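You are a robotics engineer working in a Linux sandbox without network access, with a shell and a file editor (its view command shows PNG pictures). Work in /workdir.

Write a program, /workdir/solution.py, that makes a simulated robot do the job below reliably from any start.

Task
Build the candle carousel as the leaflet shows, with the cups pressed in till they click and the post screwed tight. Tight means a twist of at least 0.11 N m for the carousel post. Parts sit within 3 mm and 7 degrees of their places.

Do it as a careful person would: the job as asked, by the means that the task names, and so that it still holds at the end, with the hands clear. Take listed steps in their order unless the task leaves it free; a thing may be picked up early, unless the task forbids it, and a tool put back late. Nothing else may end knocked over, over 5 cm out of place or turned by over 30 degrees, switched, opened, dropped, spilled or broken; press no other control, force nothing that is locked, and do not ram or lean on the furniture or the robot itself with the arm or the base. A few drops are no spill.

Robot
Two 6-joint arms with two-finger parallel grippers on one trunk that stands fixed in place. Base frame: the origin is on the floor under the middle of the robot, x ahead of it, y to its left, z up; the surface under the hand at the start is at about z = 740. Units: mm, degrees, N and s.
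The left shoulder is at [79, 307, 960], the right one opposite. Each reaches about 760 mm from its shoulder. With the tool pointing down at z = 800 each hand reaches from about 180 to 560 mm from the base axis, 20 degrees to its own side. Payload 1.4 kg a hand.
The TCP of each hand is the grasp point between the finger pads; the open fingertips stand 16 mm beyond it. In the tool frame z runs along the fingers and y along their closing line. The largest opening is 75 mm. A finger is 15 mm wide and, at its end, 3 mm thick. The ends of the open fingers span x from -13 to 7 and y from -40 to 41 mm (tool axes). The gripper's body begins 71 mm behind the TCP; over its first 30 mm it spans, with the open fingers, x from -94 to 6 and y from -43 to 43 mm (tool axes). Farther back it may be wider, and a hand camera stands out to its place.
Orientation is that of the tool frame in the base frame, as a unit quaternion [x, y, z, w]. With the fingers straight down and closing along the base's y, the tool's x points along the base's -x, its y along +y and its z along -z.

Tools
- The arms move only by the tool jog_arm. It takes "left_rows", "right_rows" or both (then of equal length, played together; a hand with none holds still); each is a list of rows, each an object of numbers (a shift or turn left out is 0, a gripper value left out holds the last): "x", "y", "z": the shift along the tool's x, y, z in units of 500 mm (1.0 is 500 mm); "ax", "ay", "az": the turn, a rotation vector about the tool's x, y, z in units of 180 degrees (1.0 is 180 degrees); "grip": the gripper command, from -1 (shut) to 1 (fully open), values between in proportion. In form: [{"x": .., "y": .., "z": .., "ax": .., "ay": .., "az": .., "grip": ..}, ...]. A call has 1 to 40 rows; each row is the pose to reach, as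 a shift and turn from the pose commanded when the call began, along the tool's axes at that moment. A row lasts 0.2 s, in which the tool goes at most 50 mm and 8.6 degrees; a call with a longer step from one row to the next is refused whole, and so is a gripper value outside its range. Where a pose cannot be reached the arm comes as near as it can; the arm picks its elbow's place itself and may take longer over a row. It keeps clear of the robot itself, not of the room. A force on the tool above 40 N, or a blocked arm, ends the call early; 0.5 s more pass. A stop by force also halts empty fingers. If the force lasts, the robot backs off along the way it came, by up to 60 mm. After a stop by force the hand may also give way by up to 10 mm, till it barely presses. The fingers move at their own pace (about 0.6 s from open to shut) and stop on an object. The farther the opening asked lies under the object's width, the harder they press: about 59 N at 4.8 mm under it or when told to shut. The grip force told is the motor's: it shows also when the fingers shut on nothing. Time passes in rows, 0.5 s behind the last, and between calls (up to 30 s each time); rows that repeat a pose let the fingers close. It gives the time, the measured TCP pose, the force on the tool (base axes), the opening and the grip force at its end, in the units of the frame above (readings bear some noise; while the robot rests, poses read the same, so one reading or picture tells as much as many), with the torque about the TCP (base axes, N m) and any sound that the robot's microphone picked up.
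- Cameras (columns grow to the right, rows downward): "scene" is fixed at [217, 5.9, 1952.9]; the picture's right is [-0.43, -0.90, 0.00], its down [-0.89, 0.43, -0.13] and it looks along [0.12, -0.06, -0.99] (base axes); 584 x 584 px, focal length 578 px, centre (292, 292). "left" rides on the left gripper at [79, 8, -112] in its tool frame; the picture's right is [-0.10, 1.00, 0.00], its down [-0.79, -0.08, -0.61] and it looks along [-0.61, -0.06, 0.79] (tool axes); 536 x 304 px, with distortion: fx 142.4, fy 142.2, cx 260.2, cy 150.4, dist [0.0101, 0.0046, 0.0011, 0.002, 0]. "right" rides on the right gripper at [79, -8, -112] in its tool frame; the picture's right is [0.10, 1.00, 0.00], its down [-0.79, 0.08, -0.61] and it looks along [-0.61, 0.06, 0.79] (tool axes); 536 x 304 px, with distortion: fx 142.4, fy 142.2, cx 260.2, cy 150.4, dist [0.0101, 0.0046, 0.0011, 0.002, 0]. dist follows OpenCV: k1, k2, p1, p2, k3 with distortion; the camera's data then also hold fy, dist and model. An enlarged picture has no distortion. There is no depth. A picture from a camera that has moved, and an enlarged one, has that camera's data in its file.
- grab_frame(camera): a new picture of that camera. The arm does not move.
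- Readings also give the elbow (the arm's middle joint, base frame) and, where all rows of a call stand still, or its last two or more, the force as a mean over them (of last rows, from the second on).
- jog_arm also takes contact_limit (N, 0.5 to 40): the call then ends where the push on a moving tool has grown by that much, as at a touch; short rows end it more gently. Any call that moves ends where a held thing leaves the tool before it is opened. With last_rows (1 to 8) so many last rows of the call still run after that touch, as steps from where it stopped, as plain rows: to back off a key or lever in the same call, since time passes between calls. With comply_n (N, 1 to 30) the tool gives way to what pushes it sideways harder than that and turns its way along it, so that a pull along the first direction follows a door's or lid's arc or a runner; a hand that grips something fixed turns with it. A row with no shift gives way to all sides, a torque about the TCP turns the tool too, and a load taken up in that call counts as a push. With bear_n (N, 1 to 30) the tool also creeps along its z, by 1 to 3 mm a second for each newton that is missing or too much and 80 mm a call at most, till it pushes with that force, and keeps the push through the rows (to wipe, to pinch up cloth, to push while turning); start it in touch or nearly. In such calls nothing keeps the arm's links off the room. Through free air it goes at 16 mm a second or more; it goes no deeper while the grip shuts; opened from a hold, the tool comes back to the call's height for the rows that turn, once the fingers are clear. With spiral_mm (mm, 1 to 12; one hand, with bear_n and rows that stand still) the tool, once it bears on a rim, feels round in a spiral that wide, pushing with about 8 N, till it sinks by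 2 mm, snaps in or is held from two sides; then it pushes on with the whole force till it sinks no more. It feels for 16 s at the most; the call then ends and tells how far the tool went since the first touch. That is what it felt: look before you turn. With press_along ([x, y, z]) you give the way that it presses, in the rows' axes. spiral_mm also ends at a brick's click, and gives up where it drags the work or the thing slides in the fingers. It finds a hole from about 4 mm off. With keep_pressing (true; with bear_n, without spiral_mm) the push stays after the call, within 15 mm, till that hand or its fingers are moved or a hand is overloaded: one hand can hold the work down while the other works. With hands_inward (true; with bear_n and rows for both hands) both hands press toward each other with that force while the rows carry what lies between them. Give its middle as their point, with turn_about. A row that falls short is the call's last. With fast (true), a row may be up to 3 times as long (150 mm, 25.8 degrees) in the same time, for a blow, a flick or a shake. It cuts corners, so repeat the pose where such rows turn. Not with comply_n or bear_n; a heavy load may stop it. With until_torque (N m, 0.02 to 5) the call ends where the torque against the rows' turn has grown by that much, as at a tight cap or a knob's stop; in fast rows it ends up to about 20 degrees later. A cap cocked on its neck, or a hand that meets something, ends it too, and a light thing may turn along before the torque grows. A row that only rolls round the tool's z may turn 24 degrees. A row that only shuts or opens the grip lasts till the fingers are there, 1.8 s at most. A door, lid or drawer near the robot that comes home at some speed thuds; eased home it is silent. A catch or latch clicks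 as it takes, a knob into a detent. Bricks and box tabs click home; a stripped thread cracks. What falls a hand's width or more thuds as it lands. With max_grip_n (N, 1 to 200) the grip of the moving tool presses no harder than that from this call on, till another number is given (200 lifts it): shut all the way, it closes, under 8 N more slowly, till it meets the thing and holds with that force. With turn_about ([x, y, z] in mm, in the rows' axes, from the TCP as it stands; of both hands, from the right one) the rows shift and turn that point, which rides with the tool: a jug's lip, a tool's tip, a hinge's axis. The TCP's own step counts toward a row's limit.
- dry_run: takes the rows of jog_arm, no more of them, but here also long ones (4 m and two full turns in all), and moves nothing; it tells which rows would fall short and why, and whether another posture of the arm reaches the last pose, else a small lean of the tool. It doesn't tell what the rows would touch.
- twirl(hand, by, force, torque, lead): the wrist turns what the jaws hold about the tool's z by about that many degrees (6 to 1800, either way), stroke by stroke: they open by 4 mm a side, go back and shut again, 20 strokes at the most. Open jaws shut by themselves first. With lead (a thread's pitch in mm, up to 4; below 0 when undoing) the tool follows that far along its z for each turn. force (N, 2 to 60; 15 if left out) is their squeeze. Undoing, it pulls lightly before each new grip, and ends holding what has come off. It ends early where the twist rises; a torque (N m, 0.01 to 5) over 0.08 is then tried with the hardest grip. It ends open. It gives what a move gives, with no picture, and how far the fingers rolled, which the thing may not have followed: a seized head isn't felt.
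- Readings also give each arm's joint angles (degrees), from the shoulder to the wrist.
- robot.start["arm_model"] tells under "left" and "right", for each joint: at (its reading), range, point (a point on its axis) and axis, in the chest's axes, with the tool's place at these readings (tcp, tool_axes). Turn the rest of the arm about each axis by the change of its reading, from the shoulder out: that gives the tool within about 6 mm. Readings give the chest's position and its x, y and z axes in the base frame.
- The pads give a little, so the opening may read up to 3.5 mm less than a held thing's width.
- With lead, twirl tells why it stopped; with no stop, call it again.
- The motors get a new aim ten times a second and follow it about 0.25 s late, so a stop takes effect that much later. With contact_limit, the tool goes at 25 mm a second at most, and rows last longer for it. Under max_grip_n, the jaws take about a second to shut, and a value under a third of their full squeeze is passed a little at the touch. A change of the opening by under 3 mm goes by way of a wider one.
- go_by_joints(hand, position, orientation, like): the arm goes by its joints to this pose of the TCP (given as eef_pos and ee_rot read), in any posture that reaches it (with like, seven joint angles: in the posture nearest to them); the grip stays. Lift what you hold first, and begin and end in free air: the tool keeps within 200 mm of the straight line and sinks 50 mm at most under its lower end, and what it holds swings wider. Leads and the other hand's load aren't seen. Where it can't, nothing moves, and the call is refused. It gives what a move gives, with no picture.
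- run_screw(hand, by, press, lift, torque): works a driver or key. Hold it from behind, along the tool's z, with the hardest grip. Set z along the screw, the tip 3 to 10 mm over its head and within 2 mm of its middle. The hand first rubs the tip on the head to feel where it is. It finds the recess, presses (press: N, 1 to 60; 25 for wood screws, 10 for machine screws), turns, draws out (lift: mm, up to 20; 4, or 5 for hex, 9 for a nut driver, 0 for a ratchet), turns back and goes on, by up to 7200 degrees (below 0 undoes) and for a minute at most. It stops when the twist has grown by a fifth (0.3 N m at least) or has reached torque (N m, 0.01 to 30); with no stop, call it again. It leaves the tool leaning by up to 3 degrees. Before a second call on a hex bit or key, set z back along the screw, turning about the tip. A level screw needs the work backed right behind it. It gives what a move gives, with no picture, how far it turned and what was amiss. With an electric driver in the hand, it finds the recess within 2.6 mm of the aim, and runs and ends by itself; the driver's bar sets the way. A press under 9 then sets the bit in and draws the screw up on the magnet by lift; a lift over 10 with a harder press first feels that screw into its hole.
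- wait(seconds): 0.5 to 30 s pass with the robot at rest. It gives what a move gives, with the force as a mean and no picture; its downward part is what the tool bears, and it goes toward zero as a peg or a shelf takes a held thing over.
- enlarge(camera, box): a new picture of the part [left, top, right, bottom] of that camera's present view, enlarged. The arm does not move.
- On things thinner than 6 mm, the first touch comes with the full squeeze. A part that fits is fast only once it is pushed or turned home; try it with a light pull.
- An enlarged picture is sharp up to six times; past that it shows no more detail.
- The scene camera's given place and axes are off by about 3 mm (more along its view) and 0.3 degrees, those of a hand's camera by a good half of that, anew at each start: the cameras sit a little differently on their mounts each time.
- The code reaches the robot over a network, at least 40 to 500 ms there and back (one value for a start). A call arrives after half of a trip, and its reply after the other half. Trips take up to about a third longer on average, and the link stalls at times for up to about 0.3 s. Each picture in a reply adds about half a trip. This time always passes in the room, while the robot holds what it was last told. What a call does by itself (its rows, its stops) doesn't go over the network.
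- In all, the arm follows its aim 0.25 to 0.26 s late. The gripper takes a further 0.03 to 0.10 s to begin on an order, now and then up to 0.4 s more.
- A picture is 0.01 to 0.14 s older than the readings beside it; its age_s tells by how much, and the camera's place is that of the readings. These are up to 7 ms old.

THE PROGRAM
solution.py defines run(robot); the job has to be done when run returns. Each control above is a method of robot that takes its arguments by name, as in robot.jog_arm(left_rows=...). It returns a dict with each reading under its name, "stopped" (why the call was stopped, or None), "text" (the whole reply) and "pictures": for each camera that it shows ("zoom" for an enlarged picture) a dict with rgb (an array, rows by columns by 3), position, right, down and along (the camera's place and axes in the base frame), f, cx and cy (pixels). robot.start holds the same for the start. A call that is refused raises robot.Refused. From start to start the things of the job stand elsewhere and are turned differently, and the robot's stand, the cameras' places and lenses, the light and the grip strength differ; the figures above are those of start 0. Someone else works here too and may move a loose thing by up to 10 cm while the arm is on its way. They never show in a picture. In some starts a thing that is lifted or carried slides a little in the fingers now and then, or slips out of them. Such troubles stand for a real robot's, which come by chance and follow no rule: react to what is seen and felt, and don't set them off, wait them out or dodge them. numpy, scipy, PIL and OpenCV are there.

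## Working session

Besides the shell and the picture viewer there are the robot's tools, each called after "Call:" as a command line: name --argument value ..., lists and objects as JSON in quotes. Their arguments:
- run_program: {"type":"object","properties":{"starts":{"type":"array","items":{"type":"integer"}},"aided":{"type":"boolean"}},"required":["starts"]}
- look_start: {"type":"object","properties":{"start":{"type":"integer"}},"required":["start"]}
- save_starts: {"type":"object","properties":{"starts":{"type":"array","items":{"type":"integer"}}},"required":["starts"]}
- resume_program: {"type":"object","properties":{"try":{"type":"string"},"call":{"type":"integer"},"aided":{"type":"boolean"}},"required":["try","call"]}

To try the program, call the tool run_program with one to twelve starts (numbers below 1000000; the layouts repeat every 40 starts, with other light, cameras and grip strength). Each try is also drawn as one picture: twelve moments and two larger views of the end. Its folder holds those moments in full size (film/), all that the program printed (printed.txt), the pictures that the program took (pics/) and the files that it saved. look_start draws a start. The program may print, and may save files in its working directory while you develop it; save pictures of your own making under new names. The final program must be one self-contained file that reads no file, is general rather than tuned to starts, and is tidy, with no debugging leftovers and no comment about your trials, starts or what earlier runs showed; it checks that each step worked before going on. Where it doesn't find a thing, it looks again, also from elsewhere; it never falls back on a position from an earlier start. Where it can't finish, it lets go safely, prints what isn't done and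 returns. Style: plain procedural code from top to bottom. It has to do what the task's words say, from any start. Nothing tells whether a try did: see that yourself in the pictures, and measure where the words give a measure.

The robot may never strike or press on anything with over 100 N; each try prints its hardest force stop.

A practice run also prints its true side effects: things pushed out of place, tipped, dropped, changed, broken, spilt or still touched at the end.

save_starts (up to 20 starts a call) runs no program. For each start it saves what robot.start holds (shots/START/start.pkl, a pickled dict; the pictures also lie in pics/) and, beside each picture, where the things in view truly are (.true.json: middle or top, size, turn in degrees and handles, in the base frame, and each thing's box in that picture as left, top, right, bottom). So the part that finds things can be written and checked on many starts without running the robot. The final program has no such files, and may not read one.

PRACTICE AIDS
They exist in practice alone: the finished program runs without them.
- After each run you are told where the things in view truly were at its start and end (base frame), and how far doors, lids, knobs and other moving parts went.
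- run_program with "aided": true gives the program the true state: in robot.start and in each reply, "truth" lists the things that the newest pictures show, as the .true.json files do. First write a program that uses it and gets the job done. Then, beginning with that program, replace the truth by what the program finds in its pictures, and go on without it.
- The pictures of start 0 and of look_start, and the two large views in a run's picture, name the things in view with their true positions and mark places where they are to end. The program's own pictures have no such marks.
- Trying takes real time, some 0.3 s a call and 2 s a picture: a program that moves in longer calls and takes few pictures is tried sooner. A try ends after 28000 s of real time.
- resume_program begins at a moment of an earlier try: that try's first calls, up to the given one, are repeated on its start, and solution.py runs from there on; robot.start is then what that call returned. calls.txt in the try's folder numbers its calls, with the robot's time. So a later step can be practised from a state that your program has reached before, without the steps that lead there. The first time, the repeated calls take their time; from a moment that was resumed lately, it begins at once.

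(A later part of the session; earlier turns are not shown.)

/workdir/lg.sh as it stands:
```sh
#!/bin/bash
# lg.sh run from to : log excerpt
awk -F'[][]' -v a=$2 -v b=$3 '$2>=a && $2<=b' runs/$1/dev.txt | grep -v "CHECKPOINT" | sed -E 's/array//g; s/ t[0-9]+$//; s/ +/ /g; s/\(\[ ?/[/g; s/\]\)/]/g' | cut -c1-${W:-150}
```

Call:
run_program --starts '[60,61,62,63,64,65,66,67,68,69]'

```text
start 60: the program ran to its end; ended at 1910 s after 954 calls; force stops 0; side effects: none; picture: runs/045_start60/film.png
truly, at the start (base frame, mm): carousel base middle [456.0, -116.0, 756.0], turned -89.0 degrees; small red candle middle [559.0, 282.0, 788.0], turned -87.0 degrees; small red candle middle [561.0, 242.0, 788.0], turned -87.0 degrees; small red candle middle [563.0, 202.0, 788.0], turned -87.0 degrees; small red candle middle [565.0, 162.0, 788.0], turned -87.0 degrees; rotor hub middle [280.0, -312.0, 762.0], turned -89.0 degrees; rotor vane middle [580.0, 19.0, 750.0], turned -17.0 degrees; rotor vane middle [530.0, -286.0, 762.0], turned 117.0 degrees; rotor vane middle [422.0, -343.0, 750.0], turned -111.0 degrees; rotor vane middle [499.0, -484.0, 763.0], turned 16.0 degrees; rotor vane middle [607.0, -433.0, 750.0], turned 24.0 degrees; rotor vane middle [365.0, -445.0, 750.0], turned -88.0 degrees; candle cup middle [316.0, 196.0, 754.0], turned -125.0 degrees; candle cup middle [341.0, 44.0, 754.0], turned 122.0 degrees; candle cup middle [382.0, 194.0, 754.0], turned -6.0 degrees; candle cup middle [396.0, 270.0, 754.0], turned -84.0 degrees
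truly, at the end (base frame, mm): carousel base middle [317.0, -24.0, 756.0], turned -71.0 degrees; small red candle middle [262.0, 3.0, 807.0], turned 80.0 degrees; small red candle middle [373.0, -51.0, 807.0], turned -145.0 degrees; small red candle middle [290.0, -79.0, 807.0], turned -41.0 degrees; small red candle middle [345.0, 32.0, 807.0], turned -174.0 degrees; rotor hub middle [318.0, -24.0, 946.0], turned 137.0 degrees; rotor vane middle [304.0, -87.0, 945.0], turned -103.0 degrees; rotor vane middle [270.0, 20.0, 945.0], turned 137.0 degrees; rotor vane middle [256.0, -44.0, 945.0], turned -163.0 degrees; rotor vane middle [380.0, -5.0, 945.0], turned 17.0 degrees; rotor vane middle [365.0, -68.0, 945.0], turned -43.0 degrees; rotor vane middle [332.0, 39.0, 945.0], turned 77.0 degrees; candle cup middle [344.0, 32.0, 768.0], turned -78.0 degrees; candle cup middle [373.0, -51.0, 768.0], turned 109.0 degrees; candle cup middle [290.0, -80.0, 768.0], turned -63.0 degrees; candle cup middle [262.0, 3.0, 768.0], turned -16.0 degrees
The carousel is built.

start 61: the program ran to its end; ended at 1967 s after 1005 calls; force stops 0; side effects: none; picture: runs/045_start61/film.png
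truly, at the start (base frame, mm): carousel base middle [410.0, -10.0, 756.0], turned -90.0 degrees; small red candle middle [434.0, 308.0, 788.0], turned -107.0 degrees; small red candle middle [422.0, 270.0, 788.0], turned -107.0 degrees; small red candle middle [411.0, 232.0, 788.0], turned -107.0 degrees; small red candle middle [400.0, 193.0, 788.0], turned -107.0 degrees; rotor hub middle [249.0, -235.0, 762.0], turned -66.0 degrees; rotor vane middle [537.0, -96.0, 750.0], turned -114.0 degrees; rotor vane middle [342.0, -459.0, 750.0], turned 179.0 degrees; rotor vane middle [260.0, -362.0, 750.0], turned 171.0 degrees; rotor vane middle [290.0, -97.0, 750.0], turned -119.0 degrees; rotor vane middle [508.0, -225.0, 750.0], turned -149.0 degrees; rotor vane middle [453.0, -494.0, 750.0], turned -92.0 degrees; candle cup middle [576.0, 461.0, 754.0], turned -145.0 degrees; candle cup middle [569.0, 146.0, 754.0], turned 9.0 degrees; candle cup middle [657.0, 271.0, 754.0], turned 128.0 degrees; candle cup middle [269.0, 23.0, 754.0], turned 87.0 degrees
truly, at the end (base frame, mm): carousel base middle [338.0, -43.0, 756.0], turned 134.0 degrees; small red candle middle [337.0, -105.0, 807.0], turned 105.0 degrees; small red candle middle [400.0, -44.0, 807.0], turned -136.0 degrees; small red candle middle [276.0, -43.0, 807.0], turned 150.0 degrees; small red candle middle [338.0, 19.0, 807.0], turned -60.0 degrees; rotor hub middle [338.0, -44.0, 946.0], turned 177.0 degrees; rotor vane middle [303.0, -98.0, 945.0], turned -123.0 degrees; rotor vane middle [403.0, -47.0, 945.0], turned -3.0 degrees; rotor vane middle [374.0, 10.0, 945.0], turned 57.0 degrees; rotor vane middle [274.0, -40.0, 945.0], turned 177.0 degrees; rotor vane middle [309.0, 14.0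, 945.0], turned 117.0 degrees; rotor vane middle [367.0, -101.0, 945.0], turned -63.0 degrees; candle cup middle [338.0, -105.0, 768.0], turned -130.0 degrees; candle cup middle [339.0, 19.0, 768.0], turned -19.0 degrees; candle cup middle [276.0, -43.0, 768.0], turned 110.0 degrees; candle cup middle [400.0, -44.0, 768.0], turned -34.0 degrees
The carousel is built.

start 62: the program ran to its end; ended at 2120 s after 1108 calls; force stops 0; side effects: none; picture: runs/045_start62/film.png
truly, at the start (base frame, mm): carousel base middle [510.0, 40.0, 756.0], turned -90.0 degrees; small red candle middle [552.0, 373.0, 788.0], turned -101.0 degrees; small red candle middle [544.0, 334.0, 788.0], turned -101.0 degrees; small red candle middle [536.0, 294.0, 788.0], turned -101.0 degrees; small red candle middle [528.0, 255.0, 788.0], turned -101.0 degrees; rotor hub middle [410.0, -150.0, 762.0], turned 108.0 degrees; rotor vane middle [363.0, -14.0, 750.0], turned -24.0 degrees; rotor vane middle [663.0, -154.0, 750.0], turned -76.0 degrees; rotor vane middle [642.0, -26.0, 750.0], turned 91.0 degrees; rotor vane middle [402.0, -308.0, 750.0], turned 130.0 degrees; rotor vane middle [580.0, -449.0, 750.0], turned -42.0 degrees; rotor vane middle [618.0, -235.0, 750.0], turned -18.0 degrees; candle cup middle [347.0, 180.0, 754.0], turned -152.0 degrees; candle cup middle [530.0, 493.0, 754.0], turned -157.0 degrees; candle cup middle [422.0, 390.0, 754.0], turned 32.0 degrees; candle cup middle [649.0, 222.0, 754.0], turned 7.0 degrees
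truly, at the end (base frame, mm): carousel base middle [386.0, 246.0, 756.0], turned 138.0 degrees; small red candle middle [324.0, 244.0, 807.0], turned -116.0 degrees; small red candle middle [389.0, 184.0, 807.0], turned -44.0 degrees; small red candle middle [448.0, 249.0, 807.0], turned -117.0 degrees; rotor hub middle [386.0, 246.0, 946.0], turned 18.0 degrees; rotor vane middle [399.0, 309.0, 945.0], turned 78.0 degrees; rotor vane middle [338.0, 289.0, 945.0], turned 138.0 degrees; rotor vane middle [325.0, 225.0, 945.0], turned -162.0 degrees; rotor vane middle [434.0, 203.0, 945.0], turned -42.0 degrees; rotor vane middle [373.0, 182.0, 945.0], turned -102.0 degrees; rotor vane middle [447.0, 266.0, 945.0], turned 18.0 degrees; candle cup middle [448.0, 249.0, 768.0], turned 166.0 degrees; candle cup middle [324.0, 243.0, 768.0], turned 133.0 degrees; candle cup middle [389.0, 184.0, 768.0], turned -26.0 degrees; candle cup middle [383.0, 308.0, 768.0], turned -1.0 degrees; carousel post middle [386.0, 246.0, 859.0], turned 121.0 degrees
The carousel is built.

start 63: the program ran to its end; ended at 1569 s after 908 calls; force stops 0; side effects: none; picture: runs/045_start63/film.png
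truly, at the start (base frame, mm): carousel base middle [526.0, -146.0, 756.0], turned 78.0 degrees; small red candle middle [527.0, 193.0, 788.0], turned -92.0 degrees; small red candle middle [526.0, 153.0, 788.0], turned -92.0 degrees; small red candle middle [525.0, 113.0, 788.0], turned -92.0 degrees; small red candle middle [524.0, 73.0, 788.0], turned -92.0 degrees; rotor hub middle [335.0, -277.0, 762.0], turned 31.0 degrees; rotor vane middle [334.0, -399.0, 750.0], turned -11.0 degrees; rotor vane middle [387.0, -533.0, 750.0], turned 60.0 degrees; rotor vane middle [586.0, -376.0, 750.0], turned 62.0 degrees; rotor vane middle [549.0, -503.0, 750.0], turned 12.0 degrees; rotor vane middle [301.0, -501.0, 750.0], turned 150.0 degrees; rotor vane middle [443.0, -636.0, 750.0], turned -34.0 degrees; candle cup middle [632.0, 128.0, 754.0], turned 156.0 degrees; candle cup middle [325.0, -88.0, 754.0], turned -128.0 degrees; candle cup middle [430.0, 34.0, 754.0], turned -85.0 degrees; candle cup middle [326.0, 112.0, 754.0], turned 17.0 degrees
truly, at the end (base frame, mm): carousel base middle [320.0, -5.0, 756.0], turned 110.0 degrees; small red candle middle [263.0, 22.0, 807.0], turned -116.0 degrees; small red candle middle [293.0, -61.0, 807.0], turned 34.0 degrees; small red candle middle [376.0, -30.0, 807.0], turned -131.0 degrees; small red candle middle [345.0, 51.0, 807.0], turned 80.0 degrees; rotor hub middle [320.0, -5.0, 946.0], turned -87.0 degrees; rotor vane middle [265.0, -40.0, 945.0], turned -147.0 degrees; rotor vane middle [374.0, 30.0, 945.0], turned 33.0 degrees; rotor vane middle [262.0, 24.0, 945.0], turned 153.0 degrees; rotor vane middle [377.0, -34.0, 945.0], turned -27.0 degrees; rotor vane middle [316.0, 60.0, 945.0], turned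 93.0 degrees; rotor vane middle [323.0, -70.0, 945.0], turned -87.0 degrees; candle cup middle [294.0, -61.0, 768.0], turned -38.0 degrees; candle cup middle [376.0, -31.0, 768.0], turned -137.0 degrees; candle cup middle [345.0, 52.0, 768.0], turned -106.0 degrees; candle cup middle [263.0, 21.0, 768.0], turned -26.0 degrees
The carousel is built.

start 64: the program ran to its end; ended at 1617 s after 922 calls; force stops 0; side effects: none; picture: runs/045_start64/film.png
truly, at the start (base frame, mm): carousel base middle [291.0, -28.0, 756.0], turned 92.0 degrees; small red candle middle [468.0, 328.0, 788.0], turned -111.0 degrees; small red candle middle [454.0, 290.0, 788.0], turned -111.0 degrees; small red candle middle [439.0, 253.0, 788.0], turned -111.0 degrees; small red candle middle [425.0, 215.0, 788.0], turned -111.0 degrees; rotor hub middle [250.0, -225.0, 762.0], turned 166.0 degrees; rotor vane middle [232.0, 104.0, 750.0], turned 146.0 degrees; rotor vane middle [402.0, -225.0, 770.0], turned 0.0 degrees; rotor vane middle [474.0, -169.0, 750.0], turned 72.0 degrees; rotor vane middle [244.0, -364.0, 750.0], turned 106.0 degrees; rotor vane middle [475.0, -287.0, 750.0], turned -112.0 degrees; rotor vane middle [469.0, -418.0, 750.0], turned 167.0 degrees; candle cup middle [232.0, 271.0, 754.0], turned 160.0 degrees; candle cup middle [182.0, 450.0, 754.0], turned 112.0 degrees; candle cup middle [243.0, 360.0, 754.0], turned 172.0 degrees; candle cup middle [494.0, 24.0, 754.0], turned -29.0 degrees
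truly, at the end (base frame, mm): carousel base middle [342.0, -41.0, 756.0], turned 93.0 degrees; small red candle middle [388.0, -82.0, 807.0], turned -176.0 degrees; small red candle middle [296.0, 1.0, 807.0], turned 94.0 degrees; small red candle middle [300.0, -87.0, 807.0], turned 93.0 degrees; small red candle middle [383.0, 6.0, 807.0], turned -87.0 degrees; rotor hub middle [342.0, -41.0, 946.0], turned -25.0 degrees; rotor vane middle [289.0, -78.0, 945.0], turned -145.0 degrees; rotor vane middle [336.0, 23.0, 945.0], turned 95.0 degrees; rotor vane middle [283.0, -14.0, 945.0], turned 155.0 degrees; rotor vane middle [401.0, -68.0, 945.0], turned -25.0 degrees; rotor vane middle [395.0, -3.0, 945.0], turned 35.0 degrees; rotor vane middle [348.0, -105.0, 945.0], turned -85.0 degrees; candle cup middle [300.0, -87.0, 768.0], turned 0.0 degrees; candle cup middle [388.0, -82.0, 768.0], turned 38.0 degrees; candle cup middle [296.0, 1.0, 768.0], turned -62.0 degrees; candle cup middle [383.0, 5.0, 768.0], turned -87.0 degrees
The carousel is built.

start 65: the program ran to its end; ended at 1859 s after 979 calls; force stops 0; side effects: none; picture: runs/045_start65/film.png
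truly, at the start (base frame, mm): carousel base middle [324.0, -161.0, 756.0], turned 2.0 degrees; small red candle middle [478.0, 184.0, 788.0], turned -87.0 degrees; small red candle middle [480.0, 144.0, 788.0], turned -87.0 degrees; small red candle middle [482.0, 104.0, 788.0], turned -87.0 degrees; small red candle middle [484.0, 64.0, 788.0], turned -87.0 degrees; rotor hub middle [254.0, -429.0, 762.0], turned -155.0 degrees; rotor vane middle [475.0, -227.0, 750.0], turned 101.0 degrees; rotor vane middle [491.0, -350.0, 750.0], turned 62.0 degrees; rotor vane middle [317.0, -540.0, 750.0], turned 53.0 degrees; rotor vane middle [444.0, -460.0, 750.0], turned -60.0 degrees; rotor vane middle [216.0, -296.0, 750.0], turned -31.0 degrees; rotor vane middle [395.0, -648.0, 750.0], turned 12.0 degrees; candle cup middle [315.0, 143.0, 754.0], turned -149.0 degrees; candle cup middle [339.0, 320.0, 754.0], turned -175.0 degrees; candle cup middle [239.0, 20.0, 754.0], turned 123.0 degrees; candle cup middle [419.0, 279.0, 754.0], turned 53.0 degrees
truly, at the end (base frame, mm): carousel base middle [337.0, -62.0, 756.0], turned 17.0 degrees; small red candle middle [392.0, -91.0, 807.0], turned -88.0 degrees; small red candle middle [282.0, -33.0, 807.0], turned 138.0 degrees; small red candle middle [308.0, -116.0, 807.0], turned -163.0 degrees; small red candle middle [366.0, -8.0, 807.0], turned 31.0 degrees; rotor hub middle [337.0, -62.0, 946.0], turned 70.0 degrees; rotor vane middle [274.0, -74.0, 945.0], turned -170.0 degrees; rotor vane middle [295.0, -13.0, 945.0], turned 130.0 degrees; rotor vane middle [401.0, -50.0, 945.0], turned 10.0 degrees; rotor vane middle [359.0, -1.0, 945.0], turned 70.0 degrees; rotor vane middle [315.0, -123.0, 944.0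], turned -110.0 degrees; rotor vane middle [379.0, -111.0, 944.0], turned -50.0 degrees; candle cup middle [366.0, -7.0, 768.0], turned -118.0 degrees; candle cup middle [282.0, -33.0, 768.0], turned 68.0 degrees; candle cup middle [392.0, -91.0, 768.0], turned 94.0 degrees; candle cup middle [308.0, -117.0, 768.0], turned -19.0 degrees
The carousel is built.

start 66: the program ran to its end; ended at 1652 s after 868 calls; force stops 0; side effects: none; picture: runs/045_start66/film.png
truly, at the start (base frame, mm): carousel base middle [323.0, -52.0, 756.0], turned -111.0 degrees; small red candle middle [404.0, 297.0, 788.0], turned -91.0 degrees; small red candle middle [403.0, 257.0, 788.0], turned -91.0 degrees; small red candle middle [403.0, 217.0, 788.0], turned -91.0 degrees; small red candle middle [402.0, 177.0, 788.0], turned -91.0 degrees; rotor hub middle [254.0, -289.0, 762.0], turned -32.0 degrees; rotor vane middle [455.0, -265.0, 750.0], turned -25.0 degrees; rotor vane middle [237.0, -421.0, 750.0], turned 123.0 degrees; rotor vane middle [461.0, -485.0, 750.0], turned -31.0 degrees; rotor vane middle [488.0, -575.0, 750.0], turned -29.0 degrees; rotor vane middle [364.0, -617.0, 750.0], turned 151.0 degrees; rotor vane middle [323.0, -452.0, 750.0], turned 68.0 degrees; candle cup middle [480.0, 113.0, 754.0], turned -62.0 degrees; candle cup middle [238.0, 184.0, 754.0], turned 100.0 degrees; candle cup middle [265.0, 125.0, 754.0], turned -8.0 degrees; candle cup middle [553.0, -135.0, 754.0], turned -173.0 degrees
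truly, at the end (base frame, mm): carousel base middle [320.0, -51.0, 756.0], turned -116.0 degrees; small red candle middle [341.0, -110.0, 807.0], turned 48.0 degrees; small red candle middle [300.0, 8.0, 807.0], turned -42.0 degrees; small red candle middle [379.0, -31.0, 807.0], turned -85.0 degrees; small red candle middle [262.0, -72.0, 807.0], turned -175.0 degrees; rotor hub middle [321.0, -51.0, 946.0], turned 63.0 degrees; rotor vane middle [286.0, 3.0, 945.0], turned 123.0 degrees; rotor vane middle [351.0, 6.0, 945.0], turned 61.0 degrees; rotor vane middle [355.0, -106.0, 945.0], turned -58.0 degrees; rotor vane middle [290.0, -108.0, 945.0], turned -118.0 degrees; rotor vane middle [256.0, -55.0, 945.0], turned -176.0 degrees; rotor vane middle [385.0, -49.0, 945.0], turned 2.0 degrees; candle cup middle [379.0, -31.0, 768.0], turned -17.0 degrees; candle cup middle [341.0, -110.0, 768.0], turned 71.0 degrees; candle cup middle [262.0, -72.0, 768.0], turned -66.0 degrees; candle cup middle [300.0, 7.0, 768.0], turned 106.0 degrees
The carousel is built.

start 67: the program ran to its end; ended at 1638 s after 925 calls; force stops 0; side effects: none; picture: runs/045_start67/film.png
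truly, at the start (base frame, mm): carousel base middle [396.0, -48.0, 756.0], turned 20.0 degrees; small red candle middle [382.0, 294.0, 788.0], turned -76.0 degrees; small red candle middle [392.0, 255.0, 788.0], turned -76.0 degrees; small red candle middle [402.0, 216.0, 788.0], turned -76.0 degrees; small red candle middle [411.0, 177.0, 788.0], turned -76.0 degrees; rotor hub middle [326.0, -258.0, 762.0], turned 93.0 degrees; rotor vane middle [452.0, -225.0, 770.0], turned 0.0 degrees; rotor vane middle [543.0, -271.0, 750.0], turned 35.0 degrees; rotor vane middle [264.0, -426.0, 750.0], turned 153.0 degrees; rotor vane middle [342.0, -480.0, 750.0], turned 153.0 degrees; rotor vane middle [483.0, -439.0, 750.0], turned -135.0 degrees; rotor vane middle [393.0, -565.0, 750.0], turned 155.0 degrees; candle cup middle [346.0, 412.0, 754.0], turned 167.0 degrees; candle cup middle [231.0, 220.0, 754.0], turned -46.0 degrees; candle cup middle [504.0, 384.0, 754.0], turned 47.0 degrees; candle cup middle [519.0, 258.0, 754.0], turned 120.0 degrees
truly, at the end (base frame, mm): carousel base middle [302.0, -20.0, 756.0], turned 36.0 degrees; small red candle middle [240.0, -11.0, 807.0], turned -174.0 degrees; small red candle middle [363.0, -29.0, 807.0], turned -115.0 degrees; small red candle middle [293.0, -82.0, 807.0], turned -99.0 degrees; small red candle middle [311.0, 42.0, 807.0], turned -40.0 degrees; rotor hub middle [302.0, -21.0, 946.0], turned 159.0 degrees; rotor vane middle [252.0, -62.0, 945.0], turned -141.0 degrees; rotor vane middle [241.0, 2.0, 945.0], turned 159.0 degrees; rotor vane middle [291.0, 43.0, 945.0], turned 99.0 degrees; rotor vane middle [362.0, -44.0, 945.0], turned -21.0 degrees; rotor vane middle [352.0, 20.0, 945.0],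 turned 39.0 degrees; rotor vane middle [313.0, -85.0, 945.0], turned -81.0 degrees; candle cup middle [293.0, -82.0, 768.0], turned 82.0 degrees; candle cup middle [363.0, -30.0, 768.0], turned -27.0 degrees; candle cup middle [311.0, 41.0, 768.0], turned 50.0 degrees; candle cup middle [241.0, -11.0, 768.0], turned -30.0 degrees
The carousel is built.

start 68: the program ran to its end; ended at 2169 s after 1079 calls; force stops 0; side effects: none; picture: runs/045_start68/film.png
truly, at the start (base frame, mm): carousel base middle [503.0, -39.0, 756.0], turned 115.0 degrees; small red candle middle [484.0, 327.0, 788.0], turned -102.0 degrees; small red candle middle [476.0, 287.0, 788.0], turned -102.0 degrees; small red candle middle [467.0, 248.0, 788.0], turned -102.0 degrees; small red candle middle [459.0, 209.0, 788.0], turned -102.0 degrees; rotor hub middle [307.0, -235.0, 762.0], turned -81.0 degrees; rotor vane middle [601.0, -422.0, 750.0], turned -135.0 degrees; rotor vane middle [299.0, -97.0, 750.0], turned 85.0 degrees; rotor vane middle [342.0, -410.0, 750.0], turned 98.0 degrees; rotor vane middle [493.0, -567.0, 750.0], turned -158.0 degrees; rotor vane middle [459.0, -204.0, 763.0], turned -156.0 degrees; rotor vane middle [395.0, -507.0, 750.0], turned 152.0 degrees; candle cup middle [585.0, 255.0, 754.0], turned 87.0 degrees; candle cup middle [370.0, 321.0, 754.0], turned 101.0 degrees; candle cup middle [336.0, 144.0, 754.0], turned -110.0 degrees; candle cup middle [479.0, 414.0, 754.0], turned 24.0 degrees
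truly, at the end (base frame, mm): carousel base middle [430.0, 16.0, 756.0], turned 148.0 degrees; small red candle middle [490.0, 30.0, 807.0], turned -107.0 degrees; small red candle middle [443.0, -44.0, 807.0], turned -166.0 degrees; small red candle middle [415.0, 77.0, 807.0], turned -47.0 degrees; small red candle middle [369.0, 2.0, 807.0], turned 162.0 degrees; rotor hub middle [429.0, 16.0, 946.0], turned 3.0 degrees; rotor vane middle [465.0, -38.0, 945.0], turned -57.0 degrees; rotor vane middle [394.0, 71.0, 945.0], turned 123.0 degrees; rotor vane middle [494.0, 20.0, 945.0], turned 3.0 degrees; rotor vane middle [365.0, 12.0, 945.0], turned -177.0 degrees; rotor vane middle [459.0, 74.0, 945.0], turned 63.0 degrees; rotor vane middle [400.0, -42.0, 945.0], turned -117.0 degrees; candle cup middle [416.0, 77.0, 768.0], turned 27.0 degrees; candle cup middle [490.0, 30.0, 768.0], turned 127.0 degrees; candle cup middle [369.0, 2.0, 768.0], turned 176.0 degrees; candle cup middle [444.0, -44.0, 768.0], turned 130.0 degrees
The carousel is built.

start 69: the program ran to its end; ended at 1616 s after 959 calls; force stops 0; side effects: none; picture: runs/045_start69/film.png
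truly, at the start (base frame, mm): carousel base middle [346.0, -92.0, 756.0], turned -87.0 degrees; small red candle middle [556.0, 246.0, 788.0], turned -81.0 degrees; small red candle middle [562.0, 207.0, 788.0], turned -81.0 degrees; small red candle middle [568.0, 167.0, 788.0], turned -81.0 degrees; small red candle middle [574.0, 128.0, 788.0], turned -81.0 degrees; rotor hub middle [365.0, -287.0, 762.0], turned 108.0 degrees; rotor vane middle [533.0, -201.0, 750.0], turned 95.0 degrees; rotor vane middle [546.0, -529.0, 750.0], turned 149.0 degrees; rotor vane middle [540.0, -108.0, 750.0], turned -172.0 degrees; rotor vane middle [328.0, -420.0, 750.0], turned 147.0 degrees; rotor vane middle [537.0, -433.0, 752.0], turned 132.0 degrees; rotor vane middle [537.0, -597.0, 750.0], turned 33.0 degrees; candle cup middle [382.0, 88.0, 754.0], turned 52.0 degrees; candle cup middle [375.0, 216.0, 754.0], turned -25.0 degrees; candle cup middle [507.0, -27.0, 754.0], turned -101.0 degrees; candle cup middle [275.0, 52.0, 754.0], turned 159.0 degrees
truly, at the end (base frame, mm): carousel base middle [318.0, -4.0, 756.0], turned -71.0 degrees; small red candle middle [262.0, 23.0, 807.0], turned -116.0 degrees; small red candle middle [291.0, -59.0, 807.0], turned 124.0 degrees; small red candle middle [373.0, -30.0, 807.0], turned 95.0 degrees; small red candle middle [344.0, 52.0, 807.0], turned -145.0 degrees; rotor hub middle [318.0, -4.0, 946.0], turned -155.0 degrees; rotor vane middle [265.0, 33.0, 945.0], turned 145.0 degrees; rotor vane middle [311.0, -68.0, 945.0], turned -96.0 degrees; rotor vane middle [259.0, -31.0, 945.0], turned -155.0 degrees; rotor vane middle [324.0, 61.0, 945.0], turned 85.0 degrees; rotor vane middle [377.0, 23.0, 945.0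], turned 25.0 degrees; rotor vane middle [371.0, -41.0, 945.0], turned -35.0 degrees; candle cup middle [345.0, 52.0, 768.0], turned 117.0 degrees; candle cup middle [291.0, -60.0, 768.0], turned -153.0 degrees; candle cup middle [262.0, 23.0, 768.0], turned -164.0 degrees; candle cup middle [374.0, -30.0, 768.0], turned 133.0 degrees
The carousel is built.
```

```bash
cd /workdir; cat sm.sh; for s in 60 61 62 63 64 65 66 67 68 69; do echo "== $s"; grep -h -E "TROUBLE|STOP|nudge|thud|END|Traceback|crack" runs/045_start$s/dev.txt | cut -c1-190; done
```

```text
#!/bin/bash
# sm.sh run-glob : short summary of runs
for d in "$@"; do echo "== $d"; grep -E "TROUBLE|STOP|^\[[0-9]+\] (plan|carry|END|PRINT|Traceback|table cost)|Error" $d/dev.txt | grep -v "torque grew" | sed -E 's/best pick.*turn/turn/' | cut -c1-${W:-130}; done
== 60
[243] STOP jog_arm stopped in row 16 (right hand): the torque grew by the amount asked; the commanded pose is now the measured one
[252] STOP jog_arm stopped in row 3 (right hand): the torque grew by the amount asked; the commanded pose is now the measured one
[954] END real 1949 s cpu 271 s rss 505
== 61
[281] STOP jog_arm stopped in row 3 (right hand): the torque grew by the amount asked; the commanded pose is now the measured one
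[290] STOP jog_arm stopped in row 3 (right hand): the torque grew by the amount asked; the commanded pose is now the measured one
[1005] END real 2173 s cpu 301 s rss 452
== 62
[116] nudge vane [ 664.59 -157.91  747.6 ] left width -12 total inf cost inf pick then 163 [ 656.38 -153.75] [ 642.74 -114.03] -45
[116] nudge vane [ 664.59 -157.91  747.6 ] left width 32 total inf cost inf pick then 133 [ 653.57 -120.93] [627.58 -45.27] -60
[116] TROUBLE no way was found to take the vane to its place 
[120] nudge vane [ 667.69 -159.09  748.85] right width -12 total 310 cost 100 pick then 86 [ 665.75 -209.55] [ 675.15 -160.44] 45
[120] nudge vane [ 667.69 -159.09  748.85] left width 32 total inf cost inf pick then 127 [ 656.47 -122.18] [630.21 -46.62] -60
[309] STOP jog_arm stopped in row 18 (left hand): the torque grew by the amount asked; the commanded pose is now the measured one
[318] STOP jog_arm stopped in row 7 (left hand): the torque grew by the amount asked; the commanded pose is now the measured one
[1108] END real 2321 s cpu 327 s rss 476
== 63
[245] STOP jog_arm stopped in row 3 (right hand): the torque grew by the amount asked; the commanded pose is now the measured one
[254] STOP jog_arm stopped in row 3 (right hand): the torque grew by the amount asked; the commanded pose is now the measured one
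[354] TROUBLE the cup is not where it was seen 
[908] END real 1859 s cpu 274 s rss 450
== 64
[228] STOP jog_arm stopped in row 37 (right hand): the torque grew by the amount asked; the commanded pose is now the measured one
[237] STOP jog_arm stopped in row 9 (right hand): the torque grew by the amount asked; the commanded pose is now the measured one
[922] END real 1866 s cpu 290 s rss 430
== 65
[105] TROUBLE something is in the way of the right hand 
[110] nudge vane [ 216.69 -299.84  749.99] right width -12 total 133 cost 14 pick then 3 [ 242.85 -283.3 ] [ 246.87 -333.14] -30
[110] nudge vane [ 216.69 -299.84  749.99] right width 32 total 28 cost 15 pick then 2 [ 245.35 -311.93] [ 325.09 -305.5 ] -20
[286] STOP jog_arm stopped in row 17 (right hand): the torque grew by the amount asked; the commanded pose is now the measured one
[295] STOP jog_arm stopped in row 14 (right hand): the torque grew by the amount asked; the commanded pose is now the measured one
[601] nudge vane [ 200.88 -275.28  749.56] right width -12 total 162 cost 13 pick then 5 [ 230.94 -274.13] [ 207.34 -318.21] -30
[601] nudge vane [ 200.88 -275.28  749.56] right width 32 total 31 cost 13 pick then 1 [ 218.46 -300.94] [ 298.42 -298.37] -20
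[979] END real 1987 s cpu 281 s rss 439
== 66
[199] STOP jog_arm stopped in row 14 (right hand): the torque grew by the amount asked; the commanded pose is now the measured one
[868] END real 1925 s cpu 266 s rss 417
== 67
[226] STOP jog_arm stopped in row 16 (right hand): the torque grew by the amount asked; the commanded pose is now the measured one
[235] STOP jog_arm stopped in row 8 (right hand): the torque grew by the amount asked; the commanded pose is now the measured one
[277] TROUBLE the cup has slipped from the fingers 
[279] STOP jog_arm stopped in row 1 (left hand): the held thing left the tool; the commanded pose is now the measured one
[279] TROUBLE the left arm was stopped: stopped in row 1 (left hand): the held thing left the tool; the commanded pose is now the measured one 
[925] END real 1834 s cpu 256 s rss 414
== 68
[278] STOP jog_arm stopped in row 16 (right hand): the torque grew by the amount asked; the commanded pose is now the measured one
[290] STOP jog_arm stopped in row 11 (right hand): the held thing left the tool; the commanded pose is now the measured one
[301] STOP jog_arm stopped in row 24 (right hand): the torque grew by the amount asked; the commanded pose is now the measured one
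[310] STOP jog_arm stopped in row 23 (right hand): the torque grew by the amount asked; the commanded pose is now the measured one
[774] TROUBLE the fingers missed the vane 
[1079] END real 2166 s cpu 295 s rss 421
== 69
[221] STOP jog_arm stopped in row 33 (right hand): the torque grew by the amount asked; the commanded pose is now the measured one
[230] STOP jog_arm stopped in row 2 (right hand): the torque grew by the amount asked; the commanded pose is now the measured one
[959] END real 1837 s cpu 291 s rss 431
```

```bash
cd /workdir; for s in 66 68; do echo == $s; grep -E "stroke|STOP" runs/045_start$s/dev.txt | cut -c1-260; done
```

```text
== 66
[99] strokes right 27 169.99999999999997
[115] stroke  lag 0.2 slip 0.0 height 4.7
[126] stroke  lag 0.7 slip -0.1 height 3.8
[137] stroke  lag 0.3 slip -0.0 height 3.6
[148] stroke  lag 0.1 slip -0.2 height 3.8
[159] stroke  lag 0.4 slip 0.2 height 2.6
[170] stroke  lag 0.3 slip -0.1 height 2.6
[181] stroke  lag 0.1 slip -0.0 height 2.5
[193] stroke  lag 0.3 slip 0.1 height 1.4
[199] STOP jog_arm stopped in row 14 (right hand): the torque grew by the amount asked; the commanded pose is now the measured one
[202] stroke stopped lag 0.3 slip 0.3 height 1.5
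[213] stroke  lag 3.3 slip -1.6 height 0.6
[225] stroke  lag 3.6 slip -2.8 height 0.9
== 68
[143] strokes right 22 149.99999999999997
[161] stroke  lag 0.9 slip 0.3 height 3.4
[174] stroke  lag 0.6 slip 0.1 height 3.1
[185] stroke  lag 0.6 slip 0.8 height 2.7
[198] stroke  lag 0.7 slip 0.1 height 2.3
[211] stroke  lag 0.3 slip 0.1 height 2.0
[224] stroke  lag -0.1 slip 0.0 height 1.7
[237] stroke  lag 0.4 slip 0.1 height 1.2
[248] stroke  lag 0.4 slip 0.1 height 0.7
[261] stroke  lag 0.5 slip 0.4 height 0.7
[272] stroke  lag 0.7 slip -0.1 height -0.0
[278] STOP jog_arm stopped in row 16 (right hand): the torque grew by the amount asked; the commanded pose is now the measured one
[281] stroke stopped lag 1.0 slip 1.5 height 0.2
[290] STOP jog_arm stopped in row 11 (right hand): the held thing left the tool; the commanded pose is now the measured one
[293] stroke  lag 1.7 slip -2.0 height -0.3
[301] STOP jog_arm stopped in row 24 (right hand): the torque grew by the amount asked; the commanded pose is now the measured one
[304] stroke stopped lag 2.4 slip 1.2 height 0.1
[310] STOP jog_arm stopped in row 23 (right hand): the torque grew by the amount asked; the commanded pose is now the measured one
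[313] stroke stopped lag 2.5 slip 1.9 height 0.1
```

```bash
cd /workdir && for s in 60 61 62 63 64 65 67 69; do echo == $s; grep -E "\] stroke" runs/045_start$s/dev.txt | tail -4| cut -c1-100; done; W=200 ./lg.sh 045_start68 275 312 | cut -c1-250
```

```text
== 60
[225] stroke  lag 0.7 slip -0.2 height 1.1
[236] stroke  lag 0.1 slip 0.1 height 1.1
[246] stroke stopped lag 0.2 slip 0.3 height 1.0
[255] stroke stopped lag 2.0 slip 1.1 height 0.7
== 61
[264] stroke  lag 0.6 slip -0.1 height 0.9
[274] stroke  lag 0.8 slip 0.0 height 0.5
[284] stroke stopped lag 1.4 slip 0.4 height 0.6
[293] stroke stopped lag 1.3 slip 0.7 height 0.5
== 62
[292] stroke  lag 0.9 slip 0.4 height -0.3
[302] stroke  lag 0.0 slip 0.5 height -0.6
[312] stroke stopped lag 0.7 slip 0.5 height -0.4
[321] stroke stopped lag 1.1 slip 1.2 height -0.2
== 63
[227] stroke  lag 0.3 slip 0.0 height -0.4
[238] stroke  lag 0.4 slip -0.0 height -0.8
[248] stroke stopped lag 1.3 slip 0.8 height 0.5
[257] stroke stopped lag 1.0 slip 0.5 height 0.9
== 64
[210] stroke  lag 0.1 slip 0.1 height 0.9
[221] stroke  lag 0.4 slip -0.1 height 0.2
[231] stroke stopped lag -0.0 slip 0.3 height 0.9
[240] stroke stopped lag 2.0 slip 0.7 height 0.4
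== 65
[269] stroke  lag 0.5 slip -0.0 height 1.2
[280] stroke  lag 0.5 slip -0.1 height 1.0
[289] stroke stopped lag 0.2 slip 0.7 height 1.5
[298] stroke stopped lag 2.7 slip 0.3 height 0.8
== 67
[206] stroke  lag 0.8 slip -0.2 height 1.8
[218] stroke  lag 0.1 slip 0.2 height 1.2
[229] stroke stopped lag 0.3 slip 1.1 height 1.7
[238] stroke stopped lag 2.2 slip 0.3 height 1.3
== 69
[201] stroke  lag 0.7 slip 0.6 height 2.2
[214] stroke  lag 0.3 slip -0.0 height 1.5
[224] stroke stopped lag -0.2 slip 0.4 height 1.3
[233] stroke stopped lag 2.4 slip 0.8 height 1.4
[278] STOP jog_arm stopped in row 16 (right hand): the torque grew by the amount asked; the commanded pose is now the measured one
[278] TEXT jog_arm stopped in row 16 (right hand): the torque grew by the amount asked; the commanded pose is now the measured one
[280] see base q 0.91 at [424.8 15.1 761.1] [102.7 -0.2 0. ] d [1.9 0.2 0.2] rot 1.5
[281] see post q 0.95 at [424.9 15.1 761.3] [-120.9 1.1 0.1] d [-1.7 -0.5 -0.2] rot 0.8
[281] stroke stopped lag 1.0 slip 1.5 height 0.2
[283] see post q 0.87 at [425.5 15.2 761.3] [-121.8 1.2 -0.6] d [ 0.6 0.2 -0. ] rot 1.2
[290] STOP jog_arm stopped in row 11 (right hand): the held thing left the tool; the commanded pose is now the measured one
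[290] TEXT jog_arm stopped in row 11 (right hand): the held thing left the tool; the commanded pose is now the measured one
[292] see base q 0.89 at [427.8 14.8 761.2] [100.7 -0.3 0.3] d [ 3. -0.3 0.1] rot 2.0
[293] see post q 0.95 at [427. 15. 760.9] [-121.9 0.1 -0.4] d [-1.5 0. -0.4] rot 1.0
[293] stroke lag 1.7 slip -2.0 height -0.3
[295] see post q 0.91 at [429.7 14.3 761.4] [-122.9 1. -0.6] d [ 2.7 -0.7 0.4] rot 1.3
[301] STOP jog_arm stopped in row 24 (right hand): the torque grew by the amount asked; the commanded pose is now the measured one
[301] TEXT jog_arm stopped in row 24 (right hand): the torque grew by the amount asked; the commanded pose is now the measured one
[303] see base q 0.94 at [429.4 15.3 760.9] [101.9 -0.2 0.1] d [ 1.6 0.5 -0.3] rot 1.2
[304] see post q 0.93 at [429.5 15.4 761. ] [-122.3 0.8 0.2] d [-1.9 0.5 -0.1] rot 0.9
[304] stroke stopped lag 2.4 slip 1.2 height 0.1
[306] see post q 0.92 at [431. 14.8 760.7] [-121.4 0.8 -0.5] d [ 1.6 -0.6 -0.2] rot 1.1
[310] STOP jog_arm stopped in row 23 (right hand): the torque grew by the amount asked; the commanded pose is now the measured one
[310] TEXT jog_arm stopped in row 23 (right hand): the torque grew by the amount asked; the commanded pose is now the measured one
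[312] see base q 0.95 at [430.3 16. 761.2] [103.8 -0.2 0.1] d [0.9 0.7 0.3] rot 1.9
```

```bash
cd /workdir && grep -h -o "heard:.*" runs/045_start6*/dev.txt | cut -c1-60 | sort | uniq -c | sort -rn | head; W=170 ./lg.sh 045_start65 88 135 | grep -v TEXT | cut -c1-200; echo ....;  W=170 ./sm.sh runs/045_start65 | tail -42
```

```text
     40 heard: snap
[88] load base q 0.89 first 0.89 change [ 0.1 0. -0. -0. -0.2 -0. ] w 6.7
[95] recognise base pic 95 [341. -59. 756.] q 0.81 ([338.3, -60.9, 757.3], [-28., 1., 1.])
[97] recognise vane pic 97 [ 214. -298. 752.] q 0.98 ([216.1, -298. , 749.6], [-31., -3., -76.])
[97] plan vane right 7 pick 65 onward 0 finish 0 best pick 65 best finish 0 turn 0.0 tilts 38 38
[100] see vane q 0.97 at [ 186.1 -280.6 745.3] [-30.8 -2.5 -76.5] d [-0. 5.3 -1.4] rot 0.9
[105] TROUBLE something is in the way of the right hand 
[110] recognise vane pic 110 [ 216. -293. 748.] q 0.98 ([216.7, -299.8, 750. ], [-31., -4., -76.])
[110] nudge vane [ 216.69 -299.84 749.99] right width -12 total 133 cost 14 pick then 3 [ 242.85 -283.3 ] [ 246.87 -333.14] -30
[110] nudge vane [ 216.69 -299.84 749.99] right width 32 total 28 cost 15 pick then 2 [ 245.35 -311.93] [ 325.09 -305.5 ] -20
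[113] see vane q 0.98 at [ 186. -286.1 745.3] [-30.7 -3.2 -75.9] d [-0.8 1.7 -1.4] rot 0.5
[122] recognise vane pic 122 [ 296. -293. 750.] q 0.05 ([302.8, -309.8, 748.5], [89., -4., -76.])
[124] recognise vane pic 124 [ 296. -293. 750.] q 0.05 ([318.9, -311.6, 750.1], [139., -3., -76.])
[126] recognise vane pic 126 [ 296. -293. 750.] q 0.97 ([199.3, -275.1, 752.3], [-64., -3., -76.])
[128] recognise vane pic 128 [ 199. -275. 752.] q 0.97 ([201.2, -272.4, 749.4], [-63., -3., -76.])
[130] see post q 0.91 at [487.2 7.3 746.8] [-85.9 -0.6 -1.2] d [-0.7 -5.5 2.1] rot 1.7
[130] plan post left 31 pick 10 onward 10 finish 10 best pick 10 best finish 1 turn 0.0 tilts 29 30
[132] route 120 4
[134] see post q 0.95 at [487.1 12.5 746.1] [-85.3 0.3 -0.3] d [-0.1 5.2 -0.7] rot 1.4
....
== runs/045_start65
[74] carry right [ 325.08 -161.03] [340. -60.] 180.0
[97] plan vane right 7 pick 65 onward 0 finish 0 turn 0.0 tilts 38 38
[105] TROUBLE something is in the way of the right hand 
[130] plan post left 31 pick 10 onward 10 finish 10 turn 0.0 tilts 29 30
[302] plan cup right 5 pick 0 onward 3 finish 3 turn 0.0 tilts 1 0
[335] plan cup left 5 pick 0 onward 5 finish 5 turn 0.0 tilts 0 0
[374] plan cup left 6 pick 1 onward 5 finish 5 turn 0.0 tilts 9 10
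[400] plan cup left 3 pick 3 onward 8 finish 8 turn 0.0 tilts 21 20
[431] plan candle left 5 pick 3 onward 1 finish 1 turn 0.0 tilts 0 0
[461] plan candle left 5 pick 2 onward 3 finish 3 turn 0.0 tilts 0 0
[498] plan candle left 6 pick 1 onward 9 finish 9 turn 0.0 tilts 10 10
[528] plan candle left 3 pick 5 onward 7 finish 7 turn 0.0 tilts 20 20
[566] plan hub right 6 pick 3 onward 11 finish 11 turn 0.0 tilts 10 10
[612] plan vane right 44 pick 10 onward 77 finish inf turn 0 tilts 10 77
[622] table cost 52.0 [ 271.85 -235.71  746.2 ] 20.0 77.0
[632] plan vane left 59 pick 22 onward 35 finish 35 turn 0.0 tilts 29 48
[667] plan vane right 58 pick 8 onward 52 finish 52 turn -75.0 tilts 20 55
[681] plan vane right 58 pick 8 onward 41 finish 41 turn 0.0 tilts 20 55
[720] plan vane right 58 pick 9 onward 51 finish 51 turn -60.0 tilts 21 55
[735] plan vane right 58 pick 9 onward 41 finish 41 turn 0.0 tilts 21 55
[766] plan vane right 12 pick 2 onward 88 finish 178 turn 0 tilts 4 75
[776] table cost 63.0 [318.92 115.61 746.2 ] 40.0 77.0
[786] plan vane left 58 pick 9 onward 51 finish 51 turn -45.0 tilts 20 55
[802] plan vane left 58 pick 8 onward 41 finish 41 turn 0.0 tilts 20 55
[850] plan vane right 58 pick 9 onward 52 finish 52 turn -75.0 tilts 21 55
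[866] plan vane right 58 pick 9 onward 42 finish 42 turn 0.0 tilts 21 55
[902] plan vane right 55 pick 1 onward 95 finish inf turn 0 tilts 3 77
[916] table cost 70.0 [ 228.34 -493.93  746.2 ] -20.0 77.0
[925] plan vane right 7 pick 15 onward 50 finish 50 turn 0.0 tilts 39 38
[979] PRINT The carousel is built.
[979] END real 1987 s cpu 281 s rss 439
```

```bash
cd /workdir && W=170 ./lg.sh 045_start65 110 122 | cut -c1-200; W=170 ./lg.sh 045_start65 596 614 | cut -c1-200; sed -n '110,124p' runs/045_start65/calls.txt | cut -c1-200; ls runs/045_start65/ov | grep -E "^01(1|2)" | grep png
```

```text
[110] recognise vane pic 110 [ 216. -293. 748.] q 0.98 ([216.7, -299.8, 750. ], [-31., -4., -76.])
[110] nudge vane [ 216.69 -299.84 749.99] right width -12 total 133 cost 14 pick then 3 [ 242.85 -283.3 ] [ 246.87 -333.14] -30
[110] nudge vane [ 216.69 -299.84 749.99] right width 32 total 28 cost 15 pick then 2 [ 245.35 -311.93] [ 325.09 -305.5 ] -20
[113] see vane q 0.98 at [ 186. -286.1 745.3] [-30.7 -3.2 -75.9] d [-0.8 1.7 -1.4] rot 0.5
[122] recognise vane pic 122 [ 296. -293. 750.] q 0.05 ([302.8, -309.8, 748.5], [89., -4., -76.])
[599] see hub q 0.84 at [339.7 -63.4 940.3] [-148.4 0.1 -0.3] d [-0.8 -0.3 -2.7] rot 1.4
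[601] recognise vane pic 601 [ 201. -272. 749.] q 0.99 ([200.9, -275.3, 749.6], [-64., -4., -76.])
[601] nudge vane [ 200.88 -275.28 749.56] right width -12 total 162 cost 13 pick then 5 [ 230.94 -274.13] [ 207.34 -318.21] -30
[601] nudge vane [ 200.88 -275.28 749.56] right width 32 total 31 cost 13 pick then 1 [ 218.46 -300.94] [ 298.42 -298.37] -20
[604] see vane q 0.98 at [ 182.5 -249.6 745.1] [-63.8 -3.6 -75.9] d [ 0.3 -0.6 -1.1] rot 0.2
[612] recognise vane pic 612 [ 281. -273. 750.] q 0.94 ([274.7, -276. , 749.9], [-56., -4., -76.])
[612] plan vane right 44 pick 10 onward 77 finish inf best pick 9 best finish 20 turn 0 tilts 10 77
110 266.7 s enlarge
111 273.5 s jog_arm
112 276.4 s jog_arm
113 276.7 s enlarge
114 279.0 s jog_arm
115 280.1 s jog_arm
116 283.7 s jog_arm
117 288.6 s jog_arm
118 289.8 s jog_arm
119 290.9 s jog_arm
120 292.9 s jog_arm
121 297.9 s jog_arm
122 298.2 s enlarge
123 303.2 s jog_arm
124 303.5 s enlarge
0110_62_vane.png
0113_63_vane.png
0122_64_vane.png
0124_65_vane.png
0126_66_vane.png
0128_67_vane.png
```

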